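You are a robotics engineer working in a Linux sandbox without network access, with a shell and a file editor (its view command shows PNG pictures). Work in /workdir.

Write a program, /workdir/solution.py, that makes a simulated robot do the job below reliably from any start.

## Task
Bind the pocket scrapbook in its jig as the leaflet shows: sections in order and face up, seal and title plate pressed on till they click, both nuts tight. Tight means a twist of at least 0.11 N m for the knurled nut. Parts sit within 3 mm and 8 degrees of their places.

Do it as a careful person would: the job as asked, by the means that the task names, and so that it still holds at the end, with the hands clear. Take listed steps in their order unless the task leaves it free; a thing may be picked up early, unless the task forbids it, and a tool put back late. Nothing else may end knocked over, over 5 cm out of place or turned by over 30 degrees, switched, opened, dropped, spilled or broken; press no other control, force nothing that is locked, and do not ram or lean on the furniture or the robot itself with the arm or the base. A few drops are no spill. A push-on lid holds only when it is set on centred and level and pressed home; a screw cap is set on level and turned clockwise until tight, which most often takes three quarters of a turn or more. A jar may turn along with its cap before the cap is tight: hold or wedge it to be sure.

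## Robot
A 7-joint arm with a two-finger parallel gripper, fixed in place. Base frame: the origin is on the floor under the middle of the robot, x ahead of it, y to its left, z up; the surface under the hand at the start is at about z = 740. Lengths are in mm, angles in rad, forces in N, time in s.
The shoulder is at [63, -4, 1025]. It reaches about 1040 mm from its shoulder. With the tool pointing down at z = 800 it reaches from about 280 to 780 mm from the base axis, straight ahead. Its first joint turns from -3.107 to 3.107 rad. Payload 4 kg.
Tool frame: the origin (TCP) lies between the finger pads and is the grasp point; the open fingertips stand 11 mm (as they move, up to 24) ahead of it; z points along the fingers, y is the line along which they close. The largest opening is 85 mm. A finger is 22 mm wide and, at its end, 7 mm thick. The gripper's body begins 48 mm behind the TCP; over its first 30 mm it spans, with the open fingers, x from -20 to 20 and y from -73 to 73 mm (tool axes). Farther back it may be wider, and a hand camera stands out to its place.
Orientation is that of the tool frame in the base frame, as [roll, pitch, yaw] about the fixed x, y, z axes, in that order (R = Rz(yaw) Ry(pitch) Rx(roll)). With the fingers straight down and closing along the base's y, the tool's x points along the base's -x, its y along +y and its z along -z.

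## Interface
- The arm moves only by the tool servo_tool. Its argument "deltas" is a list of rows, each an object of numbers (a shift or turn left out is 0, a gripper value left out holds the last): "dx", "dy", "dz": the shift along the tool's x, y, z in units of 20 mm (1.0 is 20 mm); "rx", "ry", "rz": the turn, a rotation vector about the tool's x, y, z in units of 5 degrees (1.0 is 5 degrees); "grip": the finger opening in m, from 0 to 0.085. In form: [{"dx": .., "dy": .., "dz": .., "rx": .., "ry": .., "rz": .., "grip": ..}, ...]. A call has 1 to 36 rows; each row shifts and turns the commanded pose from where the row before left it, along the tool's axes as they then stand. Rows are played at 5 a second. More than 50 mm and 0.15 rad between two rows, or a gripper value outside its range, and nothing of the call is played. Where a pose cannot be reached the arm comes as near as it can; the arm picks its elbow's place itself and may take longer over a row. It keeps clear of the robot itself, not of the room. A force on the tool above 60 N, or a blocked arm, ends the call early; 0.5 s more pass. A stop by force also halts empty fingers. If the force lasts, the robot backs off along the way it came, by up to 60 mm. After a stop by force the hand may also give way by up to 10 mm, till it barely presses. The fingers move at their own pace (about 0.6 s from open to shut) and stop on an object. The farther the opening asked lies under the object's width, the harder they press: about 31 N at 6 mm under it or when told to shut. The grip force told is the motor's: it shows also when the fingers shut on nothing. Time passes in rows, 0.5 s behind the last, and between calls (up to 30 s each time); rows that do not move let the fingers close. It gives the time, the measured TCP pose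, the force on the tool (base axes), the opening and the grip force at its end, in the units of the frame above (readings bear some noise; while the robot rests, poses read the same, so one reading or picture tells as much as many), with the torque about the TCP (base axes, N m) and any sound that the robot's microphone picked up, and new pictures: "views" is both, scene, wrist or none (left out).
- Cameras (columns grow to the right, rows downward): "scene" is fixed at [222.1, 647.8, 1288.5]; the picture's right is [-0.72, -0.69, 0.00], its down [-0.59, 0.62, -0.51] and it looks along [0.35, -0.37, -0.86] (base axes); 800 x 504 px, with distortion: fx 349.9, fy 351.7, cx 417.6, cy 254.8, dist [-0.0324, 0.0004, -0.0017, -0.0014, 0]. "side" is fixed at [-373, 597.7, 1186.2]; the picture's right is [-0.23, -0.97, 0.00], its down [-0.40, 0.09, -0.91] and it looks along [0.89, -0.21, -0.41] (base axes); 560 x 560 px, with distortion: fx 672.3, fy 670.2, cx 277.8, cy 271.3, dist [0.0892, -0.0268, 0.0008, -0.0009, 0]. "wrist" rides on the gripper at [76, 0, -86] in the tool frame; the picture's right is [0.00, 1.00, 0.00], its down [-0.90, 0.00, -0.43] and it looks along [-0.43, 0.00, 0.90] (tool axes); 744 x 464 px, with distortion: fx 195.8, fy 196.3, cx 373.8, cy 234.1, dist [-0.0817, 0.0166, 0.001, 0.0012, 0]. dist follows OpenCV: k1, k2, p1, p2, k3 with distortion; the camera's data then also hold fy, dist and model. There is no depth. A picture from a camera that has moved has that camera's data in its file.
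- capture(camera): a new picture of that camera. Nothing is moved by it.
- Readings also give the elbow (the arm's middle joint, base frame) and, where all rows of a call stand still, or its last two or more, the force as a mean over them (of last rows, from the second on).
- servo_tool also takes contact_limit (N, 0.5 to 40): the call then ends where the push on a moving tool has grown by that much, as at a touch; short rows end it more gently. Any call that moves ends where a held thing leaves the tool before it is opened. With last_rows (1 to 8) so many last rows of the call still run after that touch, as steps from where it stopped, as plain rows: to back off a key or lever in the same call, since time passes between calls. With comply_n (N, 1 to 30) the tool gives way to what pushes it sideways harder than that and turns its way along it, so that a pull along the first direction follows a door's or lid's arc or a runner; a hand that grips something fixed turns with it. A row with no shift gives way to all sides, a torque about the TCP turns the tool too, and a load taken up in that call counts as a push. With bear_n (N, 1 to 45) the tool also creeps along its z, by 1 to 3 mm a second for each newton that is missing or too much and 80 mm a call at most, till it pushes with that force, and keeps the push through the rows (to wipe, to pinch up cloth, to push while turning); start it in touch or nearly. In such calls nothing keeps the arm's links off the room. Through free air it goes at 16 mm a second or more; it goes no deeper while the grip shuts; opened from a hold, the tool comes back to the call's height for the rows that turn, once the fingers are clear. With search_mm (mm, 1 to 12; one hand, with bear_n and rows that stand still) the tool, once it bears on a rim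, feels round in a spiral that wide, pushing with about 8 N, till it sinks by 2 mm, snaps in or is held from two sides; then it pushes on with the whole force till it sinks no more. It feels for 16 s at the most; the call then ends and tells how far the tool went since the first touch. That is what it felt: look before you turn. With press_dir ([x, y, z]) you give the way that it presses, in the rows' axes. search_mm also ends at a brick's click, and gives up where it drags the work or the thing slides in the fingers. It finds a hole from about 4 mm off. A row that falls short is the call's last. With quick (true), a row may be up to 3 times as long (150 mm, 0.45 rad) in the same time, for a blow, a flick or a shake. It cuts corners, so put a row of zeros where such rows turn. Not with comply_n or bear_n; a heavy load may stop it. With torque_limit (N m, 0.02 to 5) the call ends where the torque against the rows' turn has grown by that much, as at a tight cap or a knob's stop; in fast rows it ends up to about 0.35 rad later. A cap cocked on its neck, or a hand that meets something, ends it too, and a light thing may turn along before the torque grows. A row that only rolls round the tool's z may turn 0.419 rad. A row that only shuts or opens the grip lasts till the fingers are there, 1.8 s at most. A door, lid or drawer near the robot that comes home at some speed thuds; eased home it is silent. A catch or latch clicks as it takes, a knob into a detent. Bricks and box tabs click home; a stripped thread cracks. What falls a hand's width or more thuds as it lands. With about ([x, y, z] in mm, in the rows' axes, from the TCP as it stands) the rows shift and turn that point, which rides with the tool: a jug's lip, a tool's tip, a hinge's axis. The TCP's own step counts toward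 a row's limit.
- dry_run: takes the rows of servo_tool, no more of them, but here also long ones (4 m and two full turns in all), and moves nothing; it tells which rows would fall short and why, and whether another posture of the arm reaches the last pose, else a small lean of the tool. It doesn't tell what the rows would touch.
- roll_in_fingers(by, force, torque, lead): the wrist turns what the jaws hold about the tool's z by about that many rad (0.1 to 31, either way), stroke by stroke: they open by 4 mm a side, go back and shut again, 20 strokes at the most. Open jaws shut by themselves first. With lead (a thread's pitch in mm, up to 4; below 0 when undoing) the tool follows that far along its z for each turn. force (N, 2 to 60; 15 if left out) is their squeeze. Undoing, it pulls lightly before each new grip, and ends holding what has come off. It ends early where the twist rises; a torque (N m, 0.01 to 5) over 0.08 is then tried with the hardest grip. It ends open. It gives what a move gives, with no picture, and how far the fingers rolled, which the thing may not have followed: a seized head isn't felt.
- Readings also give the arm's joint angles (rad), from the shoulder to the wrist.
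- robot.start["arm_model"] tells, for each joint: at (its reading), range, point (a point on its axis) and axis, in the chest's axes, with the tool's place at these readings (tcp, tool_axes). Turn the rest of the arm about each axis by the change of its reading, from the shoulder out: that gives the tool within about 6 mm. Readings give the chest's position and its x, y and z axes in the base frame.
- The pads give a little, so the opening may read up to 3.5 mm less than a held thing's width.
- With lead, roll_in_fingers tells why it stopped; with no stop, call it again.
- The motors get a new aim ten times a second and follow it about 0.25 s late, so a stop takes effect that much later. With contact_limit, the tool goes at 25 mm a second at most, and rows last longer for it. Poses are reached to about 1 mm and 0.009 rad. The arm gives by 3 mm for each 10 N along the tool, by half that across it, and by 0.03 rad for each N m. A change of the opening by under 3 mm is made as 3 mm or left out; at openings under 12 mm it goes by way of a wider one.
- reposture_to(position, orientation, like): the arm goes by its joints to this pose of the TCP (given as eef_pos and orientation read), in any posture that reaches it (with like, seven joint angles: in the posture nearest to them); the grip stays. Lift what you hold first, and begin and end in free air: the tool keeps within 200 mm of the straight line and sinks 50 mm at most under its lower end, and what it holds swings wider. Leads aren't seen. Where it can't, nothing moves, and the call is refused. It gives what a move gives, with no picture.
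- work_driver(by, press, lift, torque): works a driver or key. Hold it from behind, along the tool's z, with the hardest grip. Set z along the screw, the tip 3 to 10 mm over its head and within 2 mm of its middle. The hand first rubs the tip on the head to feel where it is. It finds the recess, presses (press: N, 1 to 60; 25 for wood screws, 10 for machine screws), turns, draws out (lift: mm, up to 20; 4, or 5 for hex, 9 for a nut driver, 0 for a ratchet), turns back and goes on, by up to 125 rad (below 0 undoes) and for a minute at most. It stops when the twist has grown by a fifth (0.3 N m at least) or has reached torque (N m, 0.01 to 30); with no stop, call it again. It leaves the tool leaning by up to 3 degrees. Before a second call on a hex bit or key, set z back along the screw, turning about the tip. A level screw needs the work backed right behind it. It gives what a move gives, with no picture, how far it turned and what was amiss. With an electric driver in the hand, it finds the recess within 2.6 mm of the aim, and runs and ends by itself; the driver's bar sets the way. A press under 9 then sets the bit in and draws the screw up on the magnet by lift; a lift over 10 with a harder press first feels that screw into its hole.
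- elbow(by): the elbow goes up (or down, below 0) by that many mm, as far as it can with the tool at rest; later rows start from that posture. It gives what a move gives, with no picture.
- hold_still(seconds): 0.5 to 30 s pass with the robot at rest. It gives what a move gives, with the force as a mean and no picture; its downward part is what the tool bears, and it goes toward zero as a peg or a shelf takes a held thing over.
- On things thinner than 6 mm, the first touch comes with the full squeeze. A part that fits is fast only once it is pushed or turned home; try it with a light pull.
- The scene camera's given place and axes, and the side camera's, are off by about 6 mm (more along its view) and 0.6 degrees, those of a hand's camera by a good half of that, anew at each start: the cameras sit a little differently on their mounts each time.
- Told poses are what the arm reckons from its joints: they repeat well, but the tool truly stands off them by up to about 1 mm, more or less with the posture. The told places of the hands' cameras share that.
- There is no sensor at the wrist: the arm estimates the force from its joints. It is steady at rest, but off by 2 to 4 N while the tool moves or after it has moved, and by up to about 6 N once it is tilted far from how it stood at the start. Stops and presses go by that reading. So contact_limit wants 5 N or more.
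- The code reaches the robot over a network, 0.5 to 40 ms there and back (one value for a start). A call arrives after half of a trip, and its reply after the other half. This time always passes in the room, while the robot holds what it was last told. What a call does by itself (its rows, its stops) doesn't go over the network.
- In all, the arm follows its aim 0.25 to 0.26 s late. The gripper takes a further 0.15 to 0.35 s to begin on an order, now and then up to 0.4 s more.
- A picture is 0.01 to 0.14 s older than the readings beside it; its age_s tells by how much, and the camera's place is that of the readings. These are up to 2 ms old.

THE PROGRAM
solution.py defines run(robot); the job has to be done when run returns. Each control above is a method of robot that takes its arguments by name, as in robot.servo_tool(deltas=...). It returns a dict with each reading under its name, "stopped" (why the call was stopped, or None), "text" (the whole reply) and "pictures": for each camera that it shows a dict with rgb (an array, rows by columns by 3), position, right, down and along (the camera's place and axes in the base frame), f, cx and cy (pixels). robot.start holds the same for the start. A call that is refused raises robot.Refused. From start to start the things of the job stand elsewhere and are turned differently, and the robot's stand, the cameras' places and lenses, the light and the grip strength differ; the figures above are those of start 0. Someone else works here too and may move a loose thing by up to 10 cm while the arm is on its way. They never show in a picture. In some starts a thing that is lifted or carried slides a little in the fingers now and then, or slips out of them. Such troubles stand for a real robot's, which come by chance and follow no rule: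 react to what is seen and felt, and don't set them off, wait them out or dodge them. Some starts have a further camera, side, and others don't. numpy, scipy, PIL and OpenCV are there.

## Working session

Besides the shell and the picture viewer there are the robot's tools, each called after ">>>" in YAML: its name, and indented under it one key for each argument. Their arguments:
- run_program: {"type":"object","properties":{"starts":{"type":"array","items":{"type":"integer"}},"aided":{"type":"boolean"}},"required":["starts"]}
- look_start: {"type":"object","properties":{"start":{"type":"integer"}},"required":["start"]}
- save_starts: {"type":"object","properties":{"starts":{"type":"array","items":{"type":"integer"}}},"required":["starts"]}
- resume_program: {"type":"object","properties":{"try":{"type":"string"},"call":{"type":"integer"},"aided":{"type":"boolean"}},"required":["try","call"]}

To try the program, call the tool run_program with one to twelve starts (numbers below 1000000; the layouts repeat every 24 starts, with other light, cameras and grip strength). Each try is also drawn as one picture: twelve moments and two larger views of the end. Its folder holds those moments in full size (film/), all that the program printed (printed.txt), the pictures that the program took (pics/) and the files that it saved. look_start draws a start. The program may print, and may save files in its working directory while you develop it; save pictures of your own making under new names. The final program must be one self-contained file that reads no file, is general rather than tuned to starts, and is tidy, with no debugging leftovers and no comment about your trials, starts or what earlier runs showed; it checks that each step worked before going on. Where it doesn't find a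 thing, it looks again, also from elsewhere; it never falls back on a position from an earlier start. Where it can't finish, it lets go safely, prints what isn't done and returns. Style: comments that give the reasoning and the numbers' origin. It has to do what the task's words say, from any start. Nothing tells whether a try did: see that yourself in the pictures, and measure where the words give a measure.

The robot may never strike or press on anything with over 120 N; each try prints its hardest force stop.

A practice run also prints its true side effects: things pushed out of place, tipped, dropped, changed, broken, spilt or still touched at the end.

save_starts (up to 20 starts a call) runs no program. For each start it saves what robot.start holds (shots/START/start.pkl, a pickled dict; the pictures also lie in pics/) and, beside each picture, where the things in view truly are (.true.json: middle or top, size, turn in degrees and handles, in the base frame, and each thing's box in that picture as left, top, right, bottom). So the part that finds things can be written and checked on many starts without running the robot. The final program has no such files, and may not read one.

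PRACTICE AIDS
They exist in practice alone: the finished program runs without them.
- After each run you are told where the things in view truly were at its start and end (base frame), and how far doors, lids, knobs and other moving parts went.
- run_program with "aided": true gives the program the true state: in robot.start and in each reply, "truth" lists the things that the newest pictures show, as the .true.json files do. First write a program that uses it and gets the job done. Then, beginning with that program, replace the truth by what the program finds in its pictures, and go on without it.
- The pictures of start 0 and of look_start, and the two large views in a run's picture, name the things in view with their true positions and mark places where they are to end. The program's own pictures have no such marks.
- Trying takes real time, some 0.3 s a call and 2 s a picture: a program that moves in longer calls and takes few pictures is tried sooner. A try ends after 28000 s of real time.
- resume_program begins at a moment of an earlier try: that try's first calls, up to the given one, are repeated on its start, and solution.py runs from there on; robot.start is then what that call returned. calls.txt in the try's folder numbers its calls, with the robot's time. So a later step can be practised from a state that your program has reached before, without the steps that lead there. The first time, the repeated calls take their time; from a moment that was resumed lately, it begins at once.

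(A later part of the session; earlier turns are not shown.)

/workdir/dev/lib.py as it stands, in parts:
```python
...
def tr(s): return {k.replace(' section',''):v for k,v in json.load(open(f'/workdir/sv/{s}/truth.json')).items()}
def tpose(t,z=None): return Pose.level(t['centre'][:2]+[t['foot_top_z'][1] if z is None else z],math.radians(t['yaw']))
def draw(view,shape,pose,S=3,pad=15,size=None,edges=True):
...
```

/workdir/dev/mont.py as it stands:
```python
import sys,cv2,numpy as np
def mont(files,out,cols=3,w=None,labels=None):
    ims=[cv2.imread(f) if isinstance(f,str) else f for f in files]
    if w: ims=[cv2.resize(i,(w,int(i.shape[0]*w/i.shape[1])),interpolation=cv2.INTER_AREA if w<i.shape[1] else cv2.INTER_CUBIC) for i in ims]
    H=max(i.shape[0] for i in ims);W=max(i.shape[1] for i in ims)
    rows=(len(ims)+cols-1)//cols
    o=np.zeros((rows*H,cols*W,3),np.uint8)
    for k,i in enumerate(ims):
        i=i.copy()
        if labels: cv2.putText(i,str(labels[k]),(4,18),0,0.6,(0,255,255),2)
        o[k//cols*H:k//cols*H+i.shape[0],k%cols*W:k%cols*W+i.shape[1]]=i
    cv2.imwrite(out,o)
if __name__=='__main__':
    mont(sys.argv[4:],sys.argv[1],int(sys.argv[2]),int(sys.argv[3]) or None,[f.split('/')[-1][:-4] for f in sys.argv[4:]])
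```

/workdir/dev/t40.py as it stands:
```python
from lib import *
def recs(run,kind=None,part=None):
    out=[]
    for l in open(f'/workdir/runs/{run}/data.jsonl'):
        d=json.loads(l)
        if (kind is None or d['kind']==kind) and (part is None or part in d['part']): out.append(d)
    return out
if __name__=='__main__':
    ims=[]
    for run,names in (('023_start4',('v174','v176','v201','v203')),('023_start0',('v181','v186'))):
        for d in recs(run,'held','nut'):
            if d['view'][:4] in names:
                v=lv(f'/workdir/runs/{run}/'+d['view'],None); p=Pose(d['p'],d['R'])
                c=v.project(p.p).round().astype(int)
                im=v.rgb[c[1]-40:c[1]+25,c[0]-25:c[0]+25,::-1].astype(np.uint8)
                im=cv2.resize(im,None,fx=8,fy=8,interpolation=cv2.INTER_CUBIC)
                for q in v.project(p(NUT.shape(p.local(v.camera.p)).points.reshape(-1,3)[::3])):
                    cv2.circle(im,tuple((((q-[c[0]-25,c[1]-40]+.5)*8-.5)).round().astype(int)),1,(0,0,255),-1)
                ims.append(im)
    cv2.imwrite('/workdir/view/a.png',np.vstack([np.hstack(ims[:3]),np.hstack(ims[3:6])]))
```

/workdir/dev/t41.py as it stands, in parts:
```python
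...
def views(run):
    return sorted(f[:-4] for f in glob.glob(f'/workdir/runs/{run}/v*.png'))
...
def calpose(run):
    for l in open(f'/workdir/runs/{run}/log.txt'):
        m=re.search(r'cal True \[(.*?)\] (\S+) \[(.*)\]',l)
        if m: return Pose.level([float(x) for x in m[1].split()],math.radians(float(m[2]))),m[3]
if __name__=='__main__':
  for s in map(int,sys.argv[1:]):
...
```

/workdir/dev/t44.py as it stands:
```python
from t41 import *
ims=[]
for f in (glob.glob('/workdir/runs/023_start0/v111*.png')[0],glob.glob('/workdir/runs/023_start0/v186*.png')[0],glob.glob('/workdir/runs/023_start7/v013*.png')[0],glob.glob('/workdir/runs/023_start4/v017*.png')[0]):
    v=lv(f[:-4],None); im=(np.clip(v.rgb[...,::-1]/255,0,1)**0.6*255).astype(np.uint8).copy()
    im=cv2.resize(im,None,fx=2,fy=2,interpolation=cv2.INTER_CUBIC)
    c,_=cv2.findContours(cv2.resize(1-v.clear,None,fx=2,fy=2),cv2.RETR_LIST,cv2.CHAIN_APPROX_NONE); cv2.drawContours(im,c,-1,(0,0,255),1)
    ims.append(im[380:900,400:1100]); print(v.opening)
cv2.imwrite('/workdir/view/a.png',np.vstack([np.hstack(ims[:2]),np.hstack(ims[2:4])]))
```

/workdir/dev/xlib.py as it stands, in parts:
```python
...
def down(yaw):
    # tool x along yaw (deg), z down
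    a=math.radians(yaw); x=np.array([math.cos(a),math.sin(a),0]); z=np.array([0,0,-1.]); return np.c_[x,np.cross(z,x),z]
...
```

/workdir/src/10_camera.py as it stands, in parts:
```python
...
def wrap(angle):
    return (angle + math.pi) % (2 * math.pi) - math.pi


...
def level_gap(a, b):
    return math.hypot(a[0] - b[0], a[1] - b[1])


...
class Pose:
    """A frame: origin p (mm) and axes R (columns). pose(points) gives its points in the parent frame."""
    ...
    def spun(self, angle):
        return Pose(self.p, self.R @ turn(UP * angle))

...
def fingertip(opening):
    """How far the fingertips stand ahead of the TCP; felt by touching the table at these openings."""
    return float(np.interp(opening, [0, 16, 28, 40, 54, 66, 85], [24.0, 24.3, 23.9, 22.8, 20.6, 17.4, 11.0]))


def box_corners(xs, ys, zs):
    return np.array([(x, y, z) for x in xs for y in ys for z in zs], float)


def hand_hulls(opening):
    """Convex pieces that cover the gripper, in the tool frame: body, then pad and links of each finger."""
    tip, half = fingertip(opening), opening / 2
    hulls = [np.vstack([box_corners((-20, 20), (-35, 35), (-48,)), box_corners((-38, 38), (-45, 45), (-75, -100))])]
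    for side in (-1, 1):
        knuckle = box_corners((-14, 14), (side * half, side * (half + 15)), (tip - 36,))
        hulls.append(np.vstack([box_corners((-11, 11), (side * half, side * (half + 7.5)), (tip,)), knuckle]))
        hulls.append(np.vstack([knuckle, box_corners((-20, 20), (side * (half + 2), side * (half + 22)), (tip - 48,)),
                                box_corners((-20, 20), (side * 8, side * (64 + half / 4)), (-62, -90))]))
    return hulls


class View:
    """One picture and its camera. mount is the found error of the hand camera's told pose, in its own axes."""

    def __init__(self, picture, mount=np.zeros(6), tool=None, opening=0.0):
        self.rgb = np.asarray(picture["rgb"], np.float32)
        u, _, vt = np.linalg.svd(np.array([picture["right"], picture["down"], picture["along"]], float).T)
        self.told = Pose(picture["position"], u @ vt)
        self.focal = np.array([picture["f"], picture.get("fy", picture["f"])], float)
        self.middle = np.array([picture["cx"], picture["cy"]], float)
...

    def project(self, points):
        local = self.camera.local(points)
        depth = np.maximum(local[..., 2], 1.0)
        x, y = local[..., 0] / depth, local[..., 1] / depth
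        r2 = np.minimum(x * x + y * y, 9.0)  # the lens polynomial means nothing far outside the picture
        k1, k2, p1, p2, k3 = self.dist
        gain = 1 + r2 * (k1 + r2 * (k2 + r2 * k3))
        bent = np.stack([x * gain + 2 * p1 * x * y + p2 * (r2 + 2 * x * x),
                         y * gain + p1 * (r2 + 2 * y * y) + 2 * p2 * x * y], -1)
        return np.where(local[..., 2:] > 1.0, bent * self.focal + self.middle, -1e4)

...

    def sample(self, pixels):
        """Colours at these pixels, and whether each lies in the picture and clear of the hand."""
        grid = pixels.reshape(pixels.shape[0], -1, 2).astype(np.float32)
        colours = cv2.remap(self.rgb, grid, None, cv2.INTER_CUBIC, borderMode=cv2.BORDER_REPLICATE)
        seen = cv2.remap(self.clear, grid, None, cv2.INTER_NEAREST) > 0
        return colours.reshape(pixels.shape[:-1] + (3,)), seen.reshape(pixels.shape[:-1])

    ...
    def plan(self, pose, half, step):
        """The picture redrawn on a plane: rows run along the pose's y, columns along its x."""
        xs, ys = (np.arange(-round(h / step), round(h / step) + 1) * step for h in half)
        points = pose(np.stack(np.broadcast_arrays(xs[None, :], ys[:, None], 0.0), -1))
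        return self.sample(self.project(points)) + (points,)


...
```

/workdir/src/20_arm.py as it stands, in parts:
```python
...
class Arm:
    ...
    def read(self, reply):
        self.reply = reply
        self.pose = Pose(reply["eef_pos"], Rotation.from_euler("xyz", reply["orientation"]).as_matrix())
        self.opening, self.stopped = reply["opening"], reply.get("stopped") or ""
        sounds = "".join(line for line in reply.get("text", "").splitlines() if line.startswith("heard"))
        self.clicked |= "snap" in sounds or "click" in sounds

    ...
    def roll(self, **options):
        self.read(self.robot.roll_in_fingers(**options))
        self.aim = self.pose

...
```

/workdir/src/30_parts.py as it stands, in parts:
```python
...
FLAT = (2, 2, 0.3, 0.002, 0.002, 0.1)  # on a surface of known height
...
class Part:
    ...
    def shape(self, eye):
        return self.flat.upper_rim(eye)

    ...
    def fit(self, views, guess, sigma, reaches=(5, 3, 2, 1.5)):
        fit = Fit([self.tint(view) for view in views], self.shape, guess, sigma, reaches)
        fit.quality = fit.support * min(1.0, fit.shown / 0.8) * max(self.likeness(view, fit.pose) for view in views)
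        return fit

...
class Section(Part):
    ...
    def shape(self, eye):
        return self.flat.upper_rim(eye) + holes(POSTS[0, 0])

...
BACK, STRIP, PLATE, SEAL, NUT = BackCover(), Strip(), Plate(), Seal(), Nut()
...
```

View /workdir/view/a.png

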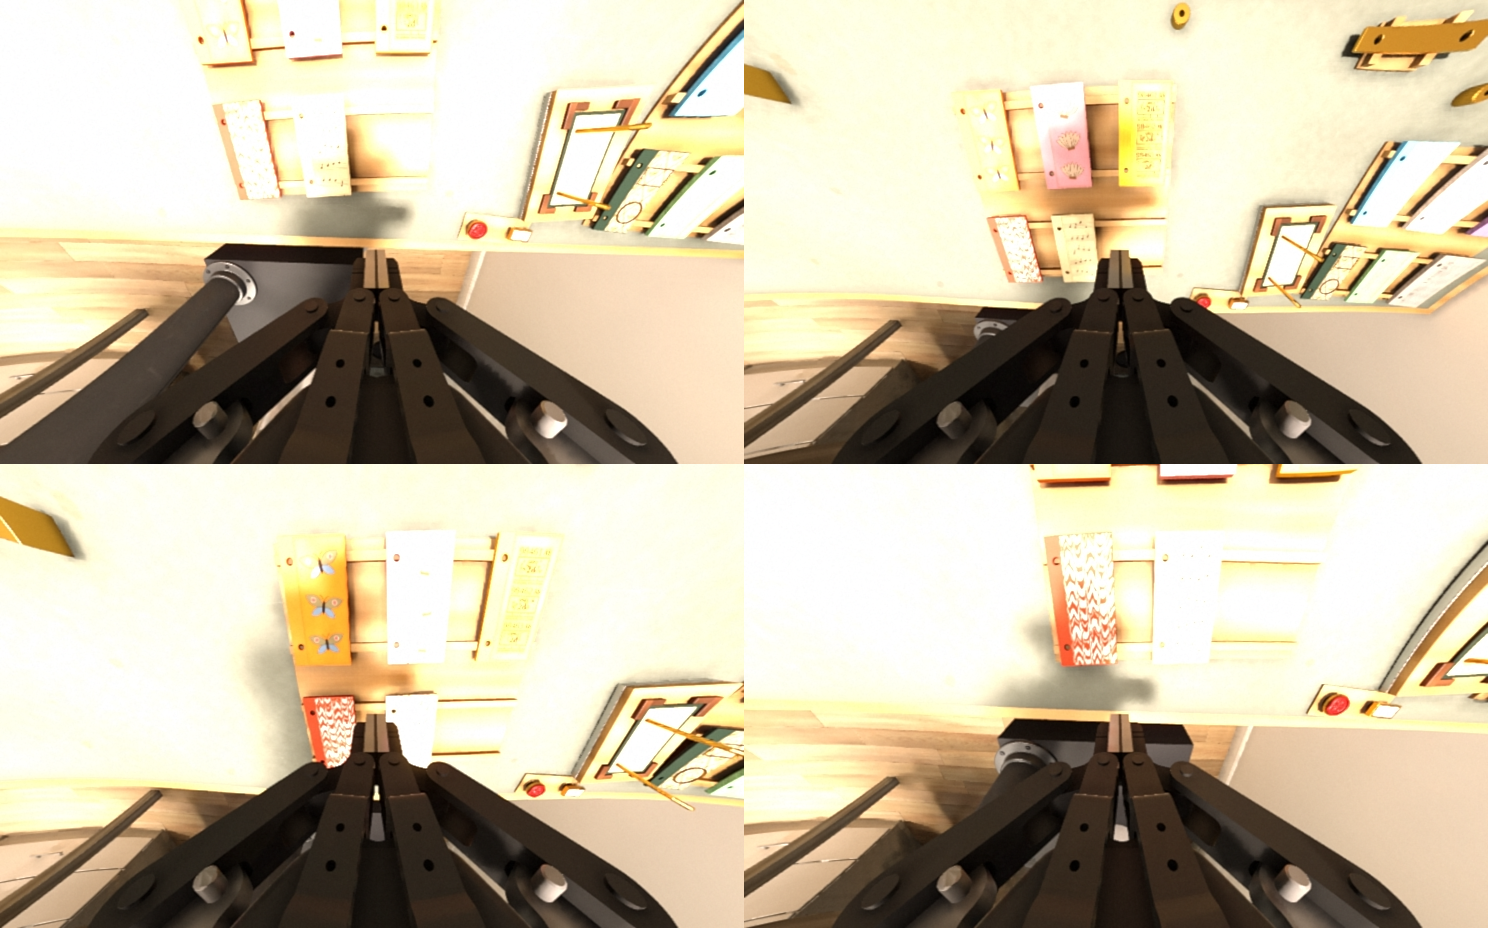

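```bash
cd /workdir
python - <<'E'
import re
p='src/10_camera.py'; s=open(p).read()
a=s.index('def hand_hulls'); b=s.index('class View')
s=s[:a]+'''def hand_hulls(opening):
    """Convex pieces that cover the gripper, in the tool frame: body, then pad, back and links of each finger."""
    tip, half = fingertip(opening), opening / 2
    hulls = [np.vstack([box_corners((-19, 19), (-35, 35), (-49,)), box_corners((-38, 38), (-45, 45), (-75, -100))])]
    for side in (-1, 1):
        def span(x, inner, outer, *zs):
            return box_corners((-x, x), (side * inner, side * outer), zs)

        knuckle = span(14, half + 6, half + 16, tip - 38)
        hulls += [span(11, half, half + 7.5, tip, tip - 38), np.vstack([span(8, half + 6, half + 10, tip - 8), knuckle]),
                  np.vstack([knuckle, span(19, half + 5, half + 22, tip - 50), span(20, 8, 64 + half / 4, -62, -90)])]
    return hulls


'''+s[b:]
a=s.index('    def project(self, points):'); b=s.index('    def sample(self, pixels)')
s=s[:a]+'''    def through_lens(self, rays):
        """The pixels for these slopes (right, down) of the line of sight."""
        x, y = rays[..., 0], rays[..., 1]
        r2 = np.minimum(x * x + y * y, 9.0)  # the lens polynomial means nothing far outside the picture
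        k1, k2, p1, p2, k3 = self.dist
        gain = 1 + r2 * (k1 + r2 * (k2 + r2 * k3))
        return self.middle + self.focal * np.stack([x * gain + 2 * p1 * x * y + p2 * (r2 + 2 * x * x),
                                                    y * gain + p1 * (r2 + 2 * y * y) + 2 * p2 * x * y], -1)

    def project(self, points):
        local = self.camera.local(points)
        depth = local[..., 2:]
        return np.where(depth > 1.0, self.through_lens(local[..., :2] / np.maximum(depth, 1.0)), -1e4)

    def blank(self, hull, margin=2):
        """Leaves out the part of the picture that a convex body covers."""
        local = self.camera.local(hull)
        ring = cv2.convexHull((local[:, :2] / np.maximum(local[:, 2:], 8.0)).astype(np.float32))
        # Points between the corners follow the bend that the wide lens gives a straight edge.
        rays = ring + (np.roll(ring, -1, 0) - ring) * np.linspace(0, 1, 20)[:, None]
        outline = [self.through_lens(rays.reshape(-1, 2)).round().astype(np.int32)]
        cv2.fillPoly(self.clear, outline, 0)
        cv2.polylines(self.clear, outline, True, 0, 2 * margin)

'''+s[b:]
open(p,'w').write(s)
E
cd dev; sed -i 's/im\[380:900,400:1100\]/im[400:928,300:1000]/' t44.py; python t44.py
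```

```text
54.0
16.0
74.4
0.0
```

View /workdir/view/a.png

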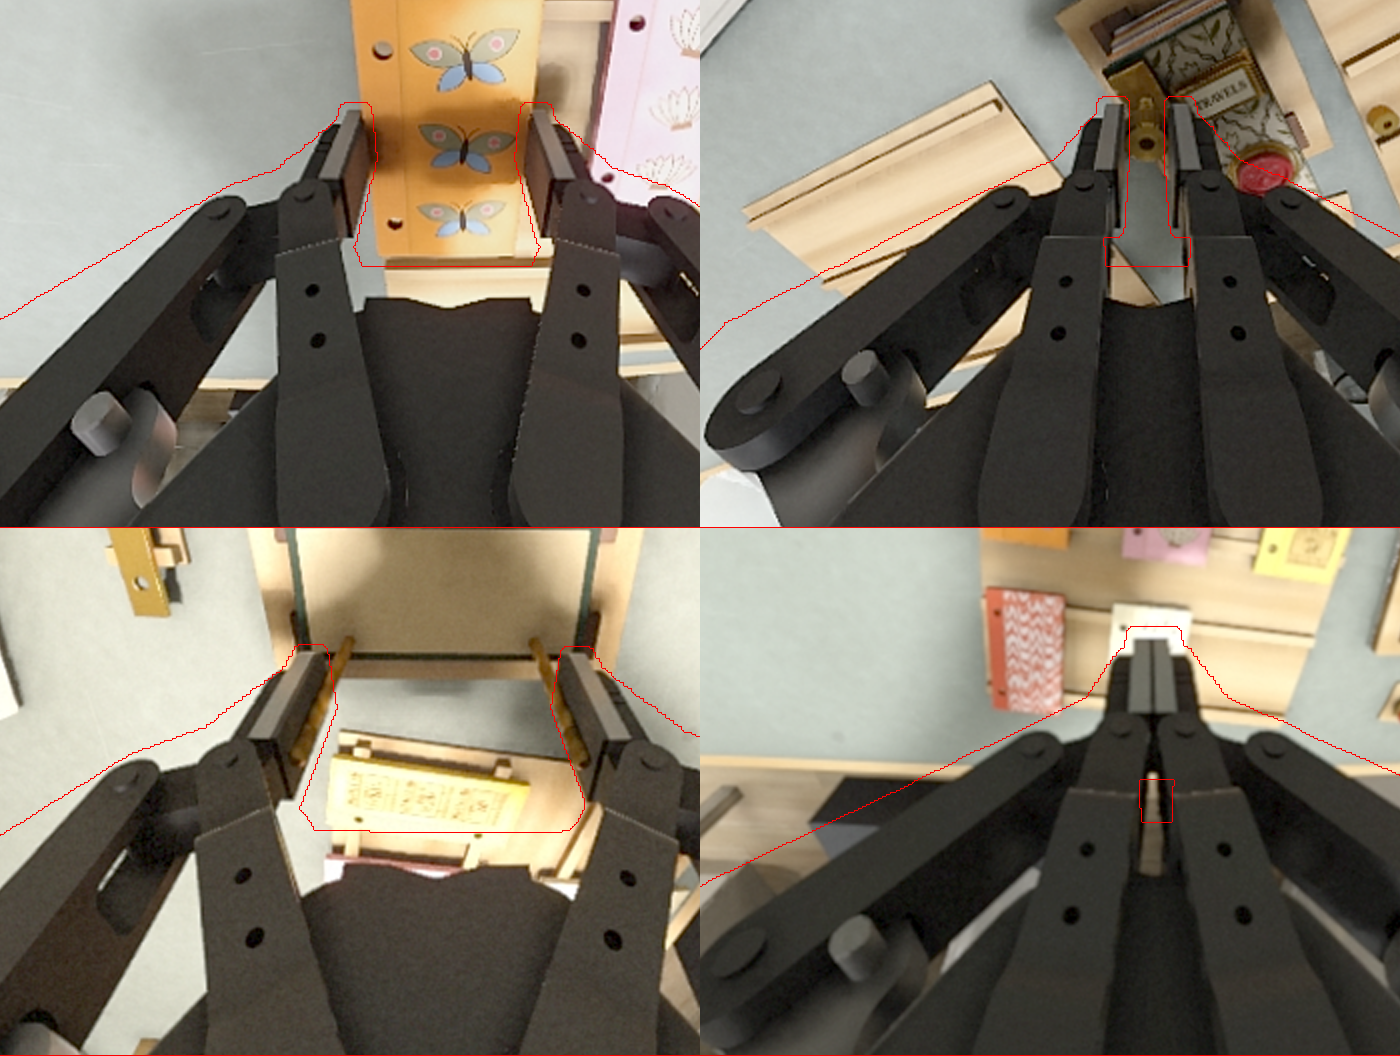

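```bash
cd /workdir; sed -i 's/box_corners((-19, 19), (-35, 35), (-49,))/box_corners((-16, 16), (-35, 35), (-49,))/' src/10_camera.py; cat > dev/t45.py <<'E'
from t41 import *
def crop(run,k,pt,half=45,S=4):
    lay,_=calpose(run); f=views(run)[k]; v=lv(f,None); c=v.project(lay(pt)).round().astype(int)
    im=np.pad(v.rgb[...,::-1].astype(np.uint8),((200,200),(200,200),(0,0)))[c[1]+200-half:c[1]+200+half,c[0]+200-half:c[0]+200+half]
    im=cv2.resize(im,None,fx=S,fy=S,interpolation=cv2.INTER_CUBIC); cv2.putText(im,f.split('/')[-1],(3,14),0,0.5,(0,0,255)); return im
if __name__=='__main__':
    a=[crop('023_start4',k,(-110,-128,-10)) for k in (185,186,187)]
    b=[crop('023_start2',k,(35,-170,-5)) for k in (146,147,153)]
    cv2.imwrite('/workdir/view/a.png',np.vstack([np.hstack(a),np.hstack(b)]))
E
cd dev; python t45.py
```

```text
(no output)
```

View /workdir/view/a.png

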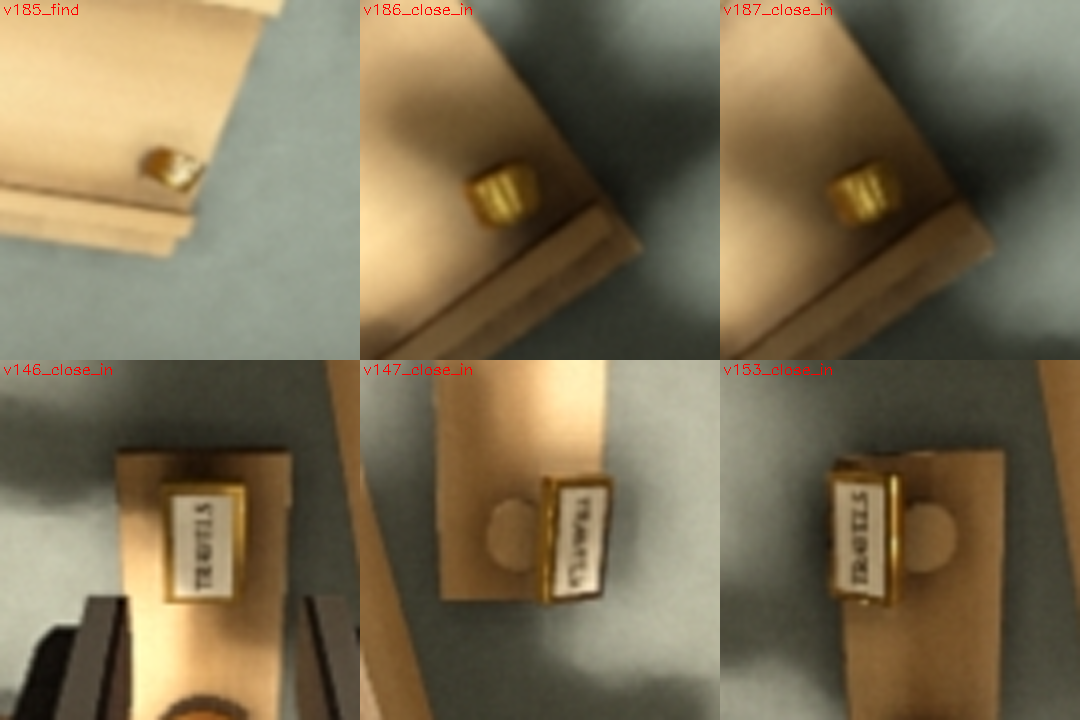

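```bash
cd /workdir; cat > dev/t46.py <<'E'
from t41 import *
for s in (0,4,7,1):
    run=f'023_start{s}'; t=tr(s); T=tpose(t['seal']); lay,_=calpose(run)
    print(s,'true',round(math.degrees(T.yaw-lay.yaw),1),'plate',round(t['title plate']['yaw']-math.degrees(lay.yaw),1), t['seal']['foot_top_z'], t['title plate']['foot_top_z'])
    R=recs(run,'measure','seal')
    V=[lv(f'/workdir/runs/{run}/'+d['view'],None) for d in R[:2]]
    for name,vv in (('far',V[:1]),('near',V[1:]),('both',V)):
        fits=sorted((SEAL.fit(vv,T.spun(f),FLAT,(3,2,1.5)) for f in SEAL.flips),key=lambda f:-f.quality)
        print('  ',name,[(round(math.degrees(wrap(f.pose.yaw-T.yaw)),1),round(float(f.quality),2)) for f in fits[:4]],T.local(fits[0].pose.p))
    d=recs(run,'held','seal')[0]; v=lv(f'/workdir/runs/{run}/'+d['view'],None); 
    ims=[draw(x,SEAL.shape,p,size=(300,300),pad=8,edges=False) for x,p in ((V[0],T),(V[1],T),(v,Pose(d['p'],d['R'])))]
    ims=[np.pad(i,((0,301-i.shape[0]),(0,301-i.shape[1]),(0,0))) for i in ims]
    globals().setdefault('rows',[]).append(np.vstack(ims))
cv2.imwrite('/workdir/view/a.png',np.hstack(rows))
E
cd dev; python t46.py
```

```text
Traceback (most recent call last):
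  File "/workdir/dev/t46.py", line 3, in <module>
    run=f'023_start{s}'; t=tr(s); T=tpose(t['seal']); lay,_=calpose(run)
                                          ~^^^^^^^^
KeyError: 'seal'
```

View /workdir/view/a.png

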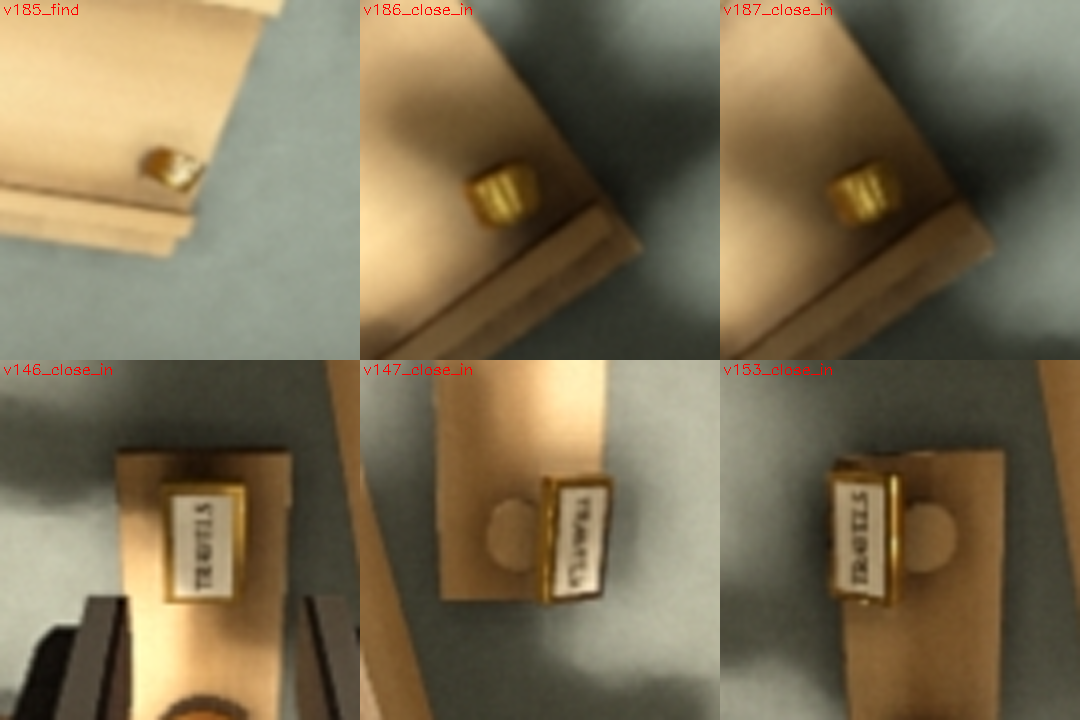

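```bash
cd /workdir/dev; python -c "
from lib import *
print({k:(v['size'] if 'size' in v else 0) for k,v in tr(0).items()})"; sed -i "s/t\['seal'\]/[v for k,v in t.items() if 'seal' in k][0]/g; s/t\['title plate'\]/[v for k,v in t.items() if 'plate' in k][0]/g" t46.py; python t46.py
```

```text
{'binding jig': [100.0, 150.0, 23.0], 'back cover': [56.0, 108.0, 63.0], 'road map': [54.0, 106.0, 4.0], 'marbled': [54.0, 106.0, 4.0], 'ledger': [54.0, 106.0, 4.0], 'bus ticket': [54.0, 106.0, 4.0], 'postage': [54.0, 106.0, 4.0], 'music': [54.0, 106.0, 4.0], 'blue patterned': [54.0, 106.0, 4.0], 'moth': [54.0, 106.0, 4.0], 'dictionary': [54.0, 106.0, 4.0], 'shell': [54.0, 106.0, 4.0], 'front cover': [56.0, 108.0, 5.0], 'brass spine strip': [16.0, 102.0, 3.0], 'bee seal medallion': [28.0, 28.0, 7.0], 'title plate': [30.0, 18.0, 5.0]}
0 true 5.1 plate 5.1 [751.0, 758.0] [751.0, 756.0]
   far [(-0.3, 0.0), (19.5, 0.0), (40.8, 0.0), (62.1, 0.0)] [ 1.01 -1.4  -0.01]
   near [(-0.2, 0.0), (18.9, 0.0), (39.7, 0.0), (60.3, 0.0)] [-2.19 -1.96  0.02]
   both [(-0.7, 0.0), (19.0, 0.0), (41.7, 0.0), (62.7, 0.0)] [ 0.94 -1.36 -0.  ]
4 true -8.9 plate -8.9 [751.0, 758.0] [751.0, 756.0]
   far [(136.3, 0.67), (-121.3, 0.64), (-3.7, 0.62), (162.5, 0.62)] [-1.39 -1.4   0.1 ]
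   near [(68.7, 0.7), (72.2, 0.69), (-2.5, 0.67), (137.9, 0.66)] [-0.25 -0.89  0.01]
   both [(-1.5, 0.61), (-4.4, 0.59), (2.2, 0.57), (68.6, 0.56)] [-0.14 -1.2  -0.09]
7 true 2.8 plate 2.8 [751.0, 758.0] [751.0, 756.0]
   far [(-95.1, 0.67), (142.0, 0.66), (-82.0, 0.65), (4.1, 0.64)] [ 1.55 -0.51 -0.02]
   near [(0.6, 0.62), (-141.2, 0.61), (-99.6, 0.58), (-150.5, 0.57)] [ 1.45 -0.77  0.06]
   both [(1.7, 0.59), (-78.1, 0.58), (76.4, 0.57), (8.4, 0.57)] [ 1.29 -0.42  0.07]
1 true -9.7 plate -9.7 [751.0, 758.0] [751.0, 756.0]
   far [(-17.0, 0.63), (91.8, 0.61), (137.7, 0.6), (81.1, 0.59)] [ 0.64 -0.06  0.02]
   near [(0.2, 0.64), (81.7, 0.62), (139.1, 0.61), (-116.2, 0.59)] [0.4  0.14 0.09]
   both [(136.8, 0.61), (-0.9, 0.61), (-13.4, 0.58), (-148.5, 0.56)] [0.55 0.15 0.04]
```

View /workdir/view/a.png

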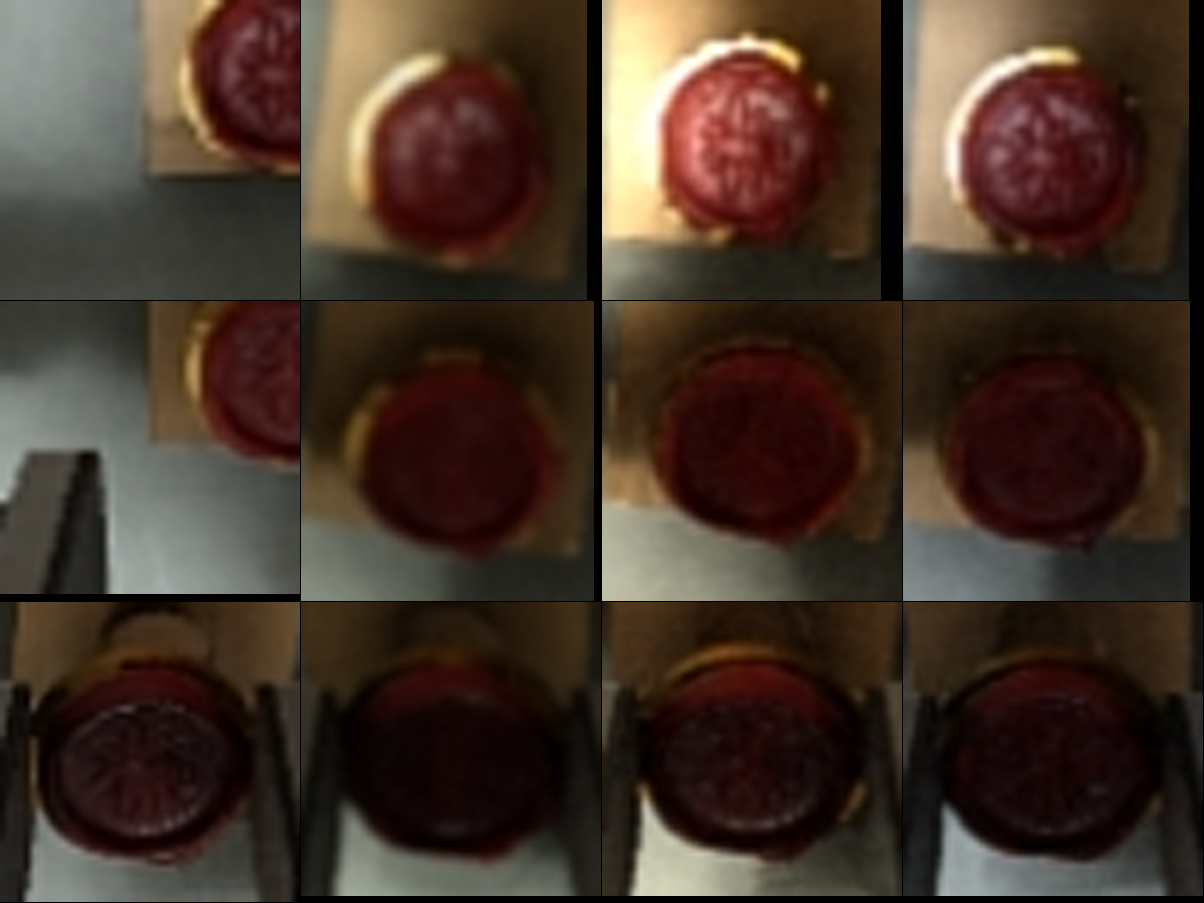

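```bash
cd /workdir/dev; awk '/== press_on title/{f=1} /== thread brass/{f=0} f' ../runs/023_start0/log.txt | cut -c1-130 | grep -E "note|measure|grip|FORGET"; python -c "
from t41 import *
lay,_=calpose('023_start0'); t=tr(0)
print([lay.local(tpose(t[k]).p) for k in ('bee seal medallion','title plate')])"; cat train.py
```

```text
[706 c468 v144]   note title plate [('(28.4,-146.4,755.1 y9.8 t0.9)', 0.86)]
[712 c470 v145]   note title plate [('(30.8,-144.2,763.9 y11.2 t1.1)', 0.86)]
[714 c472 v146]   note title plate [('(31.4,-144.9,765.0 y13.1 t0.5)', 0.86)]
[715 c474 v147]   measure q 0.75 (28.1,-145.8,756.0 y10.6 t0.0) from (31.4,-144.9,765.0 y13.1 t0.5)
[720 c478 v147]   grip 8 17.9 [0.6, -1.3, 0.4]
[748 c500 v153]   note seal [('(-35.3,-139.1,761.0 y-2.9 t0.2)', 0.92)]
[753 c502 v154]   note seal [('(-32.4,-141.7,768.6 y-7.3 t0.2)', 0.92)]
[755 c504 v155]   note seal [('(-33.3,-141.2,765.7 y-5.5 t0.3)', 0.92)]
[756 c506 v156]   measure q 0.72 (-34.7,-140.6,758.1 y-1.4 t0.0) from (-33.3,-141.2,765.7 y-5.5 t0.3)
[762 c510 v156]   grip 18 27.2 [1.3, -2.0, 1.9]
[array([ -45.1 , -121.82,    0.  ]), array([  17.88, -115.69,   -2.  ])]
# trains LOOKS from survey runs (truth labels) and full runs (measure/held records)
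from lib import *
import pickle,re
N=[b.name.replace(' section','') for b in BOARDS]
M=json.load(open('mounts.json'))
def JJ(s): J=tpose(tr(s)['binding jig'],758); return J.spun(math.pi) if s in(8,11) else J
def survey(s,views,high):
    L=s%24; T=tr(L); table=table_colour(high,JJ(L)); D=[]
    for v in views:
        for k,(n,b) in enumerate(zip(N,BOARDS)):
            g=tpose(T[n],751+b.thick); d=v.camera.p-g.p
            if d[2]<0.5*np.linalg.norm(d) or v.plan(g,(24,49),2.0)[1].mean()<.6: continue
            f=b.fit([v],g,LYING)
            if f.support<.5 or level_gap(f.pose.p,g.p)>5: continue
            D.append((s,k,*looks(v,f.pose,table),'survey'))
    return D
def cached(name,fn):
    f=f'cache/{name}.pkl'; os.makedirs('cache',exist_ok=True)
    if not os.path.exists(f): pickle.dump(fn(),open(f,'wb'))
    return pickle.load(open(f,'rb'))
def r22(s):
    fs=sorted(glob.glob(f'../runs/022_start{s}/v*.png')); m=np.array(json.load(open(fs[-1][:-4]+'.json'))['mount'])
    V=[lv(f[:-4],m) for f in fs]; return survey(s,V[1:],V[1])
def r08(s):
    V=[sv(s,k,np.array(M[str(s)])) for k in range(1,16)]; return survey(s,V,V[0])
def full(d):
    s=int(d.split('start')[-1]); T=tr(s%24); D=[]; k=None
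    for l in open(d+'/data.jsonl'):
        r=json.loads(l)
        if r['part'] not in [b.name for b in BOARDS] or r['kind']=='note': continue
        if r['kind']=='measure':
            c=[i for i,n in enumerate(N) if level_gap(T[n]['centre'],r['p'])<6 and BOARDS[i].name==r['part']]; k=c[0] if c else None
        if k is not None and r['q']>.5: D.append((s,k,*looks(lv(d+'/'+r['view'],None),Pose(r['p'],r['R']),np.array(r['table'])),r['kind']))
    return D
D=sum([cached(f'r22_{s}',lambda:r22(s)) for s in range(24,36)]+[cached(f'r08_{s}',lambda:r08(s)) for s in range(24)],[])
for d in sorted(glob.glob('../runs/*_start*')):
    if os.path.exists(d+'/data.jsonl') and os.path.exists(d+'/film.png') and '022_' not in d and not os.path.exists(d+'/skip'): D+=cached(os.path.basename(d),lambda:full(d))
D=[d for d in D if d[3]>0]
S,K,X,W,KIND=(np.array([d[i] for d in D]) for i in range(5))
def segres(X,a,b,sd):
    d=(b-a)/sd; r=(X[:,None]-a)/sd; t=np.clip((r*d).sum(-1)/(d*d).sum(-1),-.15,1.15); return r-t[...,None]*d
def train(X,K,W):
    mu=np.array([np.average(X[K==k],0,W[K==k]) for k in range(11)]); sd=np.sqrt(np.average((X-mu[K])**2,0,W))
    for it in range(4):
        a,b=[],[]
        for k in range(11):
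            r=(X[K==k]-mu[k])/sd; w=W[K==k]; v=np.linalg.svd(r*np.sqrt(w)[:,None],full_matrices=False)[2][0]; v=v*np.sign(v[2]); t=r@v
            lo,hi=np.percentile(t[w>.2],[3,97]); a.append(mu[k]+lo*v*sd); b.append(mu[k]+hi*v*sd)
        a,b=np.array(a),np.array(b); r=segres(X,a,b,sd)[np.arange(len(X)),K]*sd; sd=np.sqrt(np.average(r**2,0,W)+(.3*sd)**2)
    return a,b,sd
Mi=np.zeros((len(X),11))
for fold in range(6):
    te=S%6==fold; Mi[te]=(3*np.log1p(segres(X[te],*train(X[~te],K[~te],W[~te]))**2/5)).sum(-1)
true=Mi[np.arange(len(X)),K]; O=Mi.copy(); O[np.arange(len(X)),K]=1e9; mg=O.min(1)-true
for kind in set(KIND):
    m=KIND==kind; print(kind,m.sum(),'weight',np.percentile(W[m],[0,1,5,50]),'wrong',[f"{(mg[m&z]<0).sum()}/{(m&z).sum()}" for z in (W>.7,(W>.3)&(W<=.7),W<=.3)],'margin',np.percentile(mg[m&(W>.5)],[0,1,5,50]),'true',np.percentile(true[m&(W>.5)],[50,95,99,100]))
for i in np.argsort(mg+100*(W<.5))[:8]: print('  ',S[i],N[K[i]],'as',N[O[i].argmin()],KIND[i],round(W[i],2),round(mg[i],1),round(true[i],1))
if 'write' in sys.argv:
    a,b,sd=train(X,K,W); s=open('../src/50_stock.py').read(); f=lambda m:"("+", ".join(f"{v:.2f}".replace('-0.00','0.00') for v in m)+")"
    s=re.sub(r"LOOKS = np.*?\nLOOKS_SPREAD = np.*?\n","LOOKS = np.array([\n"+"".join(f"    [{f(p)},  # {n}\n     {f(q)}],\n" for p,q,n in zip(a,b,N))+"])\nLOOKS_SPREAD = np.array("+f(sd)+")\n",s,flags=re.S)
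    open('../src/50_stock.py','w').write(s)
```

```bash
cd /workdir/dev; cat > t47.py <<'E'
from t41 import *
run='023_start0'; lay,_=calpose(run); last=None
for f in views(run)[:150]:
    v=lv(f,None); rgb,seen,pts=v.plan(lay@Pose((-40,-130,-1)),(45,45),1.5)
    red=seen&(rgb[...,0]>2.2*rgb[...,1])&(rgb[...,0]>40)&(rgb[...,2]>0.5*rgb[...,1])
    if 120<red.sum()<260 and v.camera.p[2]-758>0.6*level_gap(v.camera.p,pts[30,30]): print(f[-22:].split('/')[-1][:9],lay.local(pts[red].mean(0))[:2].round(),end='; ')
E
python t47.py; grep -n "v0[0-9][0-9]\|^\[[0-9]* c[0-9]* v[0-9] " ../runs/023_start0/log.txt | head -0; sed -n 1,14p ../runs/023_start0/log.txt | cut -c1-160
```

```text
v001_find [ -47. -119.]; v002_cali [ -46. -115.]; v004_cali [ -43. -112.]; v005_cali [ -42. -114.]; v006_cali [ -39. -113.]; v008_find [ -46. -121.]; v009_clos [ -45. -121.]; v010_clos [ -45. -121.]; v011_chec [ -45. -121.]; v013_chec [ -45. -120.]; v014_view [ -45. -120.]; v015_view [ -45. -121.]; v016_surv [ -46. -121.]; v017_surv [ -46. -120.]; v018_surv [ -45. -120.]; v019_surv [ -45. -120.]; v021_look [ -45. -120.]; v022_look [ -44. -120.]; v023_look [ -45. -120.]; v024_look [ -44. -120.]; v025_look [ -46. -120.]; v026_look [ -46. -121.]; v027_look [ -45. -121.]; v028_look [ -45. -121.]; v030_look [ -46. -121.]; v031_clos [ -45. -120.]; v036_view [ -46. -120.]; v037_view [ -46. -121.]; v045_view [ -46. -121.]; v046_view [ -46. -120.]; v052_find [ -36. -140.]; v054_find [ -35. -140.]; v055_find [ -36. -140.]; v056_clos [ -36. -140.]; v061_view [ -36. -140.]; v062_view [ -36. -140.]; v063_clos [ -34. -140.]; v072_view [ -36. -140.]; v073_view [ -36. -140.]; v079_view [ -36. -140.]; v080_view [ -36. -140.]; v084_clos [ -34. -140.]; v089_view [ -36. -140.]; v090_view [ -36. -140.]; v091_clos [ -36.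 -140.]; v092_clos [ -36. -141.]; v096_view [ -36. -140.]; v097_view [ -36. -141.]; v107_view [ -36. -140.]; v108_view [ -36. -141.]; v118_view [ -36. -140.]; v119_view [ -36. -140.]; v124_chec [ -36. -140.]; v125_view [ -36. -140.]; v126_view [ -36. -140.]; v127_clos [ -35. -140.]; v132_view [ -35. -140.]; v133_view [ -36. -140.]; v134_clos [ -35. -140.]; v135_clos [ -35. -140.]; v136_chec [ -35. -140.]; v141_view [ -35. -140.]; v142_view [ -36. -140.]; v143_find [ -35. -140.]; v144_clos [ -34. -142.]; v145_clos [ -35. -141.]; v148_appr [ -32. -140.]; v149_chec [ -35. -140.]; [0 c0 v0] == find_jig cpu 0
[31 c16 v8]   book (7.3,-5.1,758.0 y-0.1 t0.1)
[31 c16 v8] cal True [425.36 470.73 758.  ] -0.12 [-0.27  1.57 -9.88 -0.    0.4  -0.1 ]
[31 c16 v8] == lay_back_cover cpu 6
[34 c18 v9]   note back cover [('(-156.3,-130.8,754.9 y-2.8 t0.4)', 0.91)]
[45 c20 v10]   note back cover [('(-155.9,-130.8,755.0 y-2.9 t0.1)', 0.91), ('(-154.0,-97.7,754.3 y176.9 t4.0)', 0.51)]
[46 c22 v11]   measure q 0.88 (-155.9,-130.8,754.7 y-2.9 t0.1) from (-155.9,-130.8,755.0 y-2.9 t0.1)
[48 c23 v11]  grasp back cover (-155.9,-130.8,754.7 y-2.9 t0.1) side 0 cost 0.0 lean [0. 0.] roll -64 doubt 1.7 w 0.1
[52 c26 v11]   grip 65 74.5 [0.7, 0.2, 0.0]
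[54 c28 v12]   hold [ 0.34  0.53 -0.15] [-0.35 -0.25 -0.25] sup 0.91 op 74.5
[56 c30 v13]   book (-0.1,-0.0,758.2 y0.0 t0.0)
[59 c32 v14]   hold [0.41 0.63 0.28] [-0.33 -0.09 -0.2 ] sup 0.86 op 74.5
[62 c34 v14]   feel lay_back_cover True above goal 4.1 side [0.25 0.48] F [-0.1, -1.0, 0.2]
[66 c39 v16]   book (-0.2,0.4,761.7 y0.1 t0.2)
```

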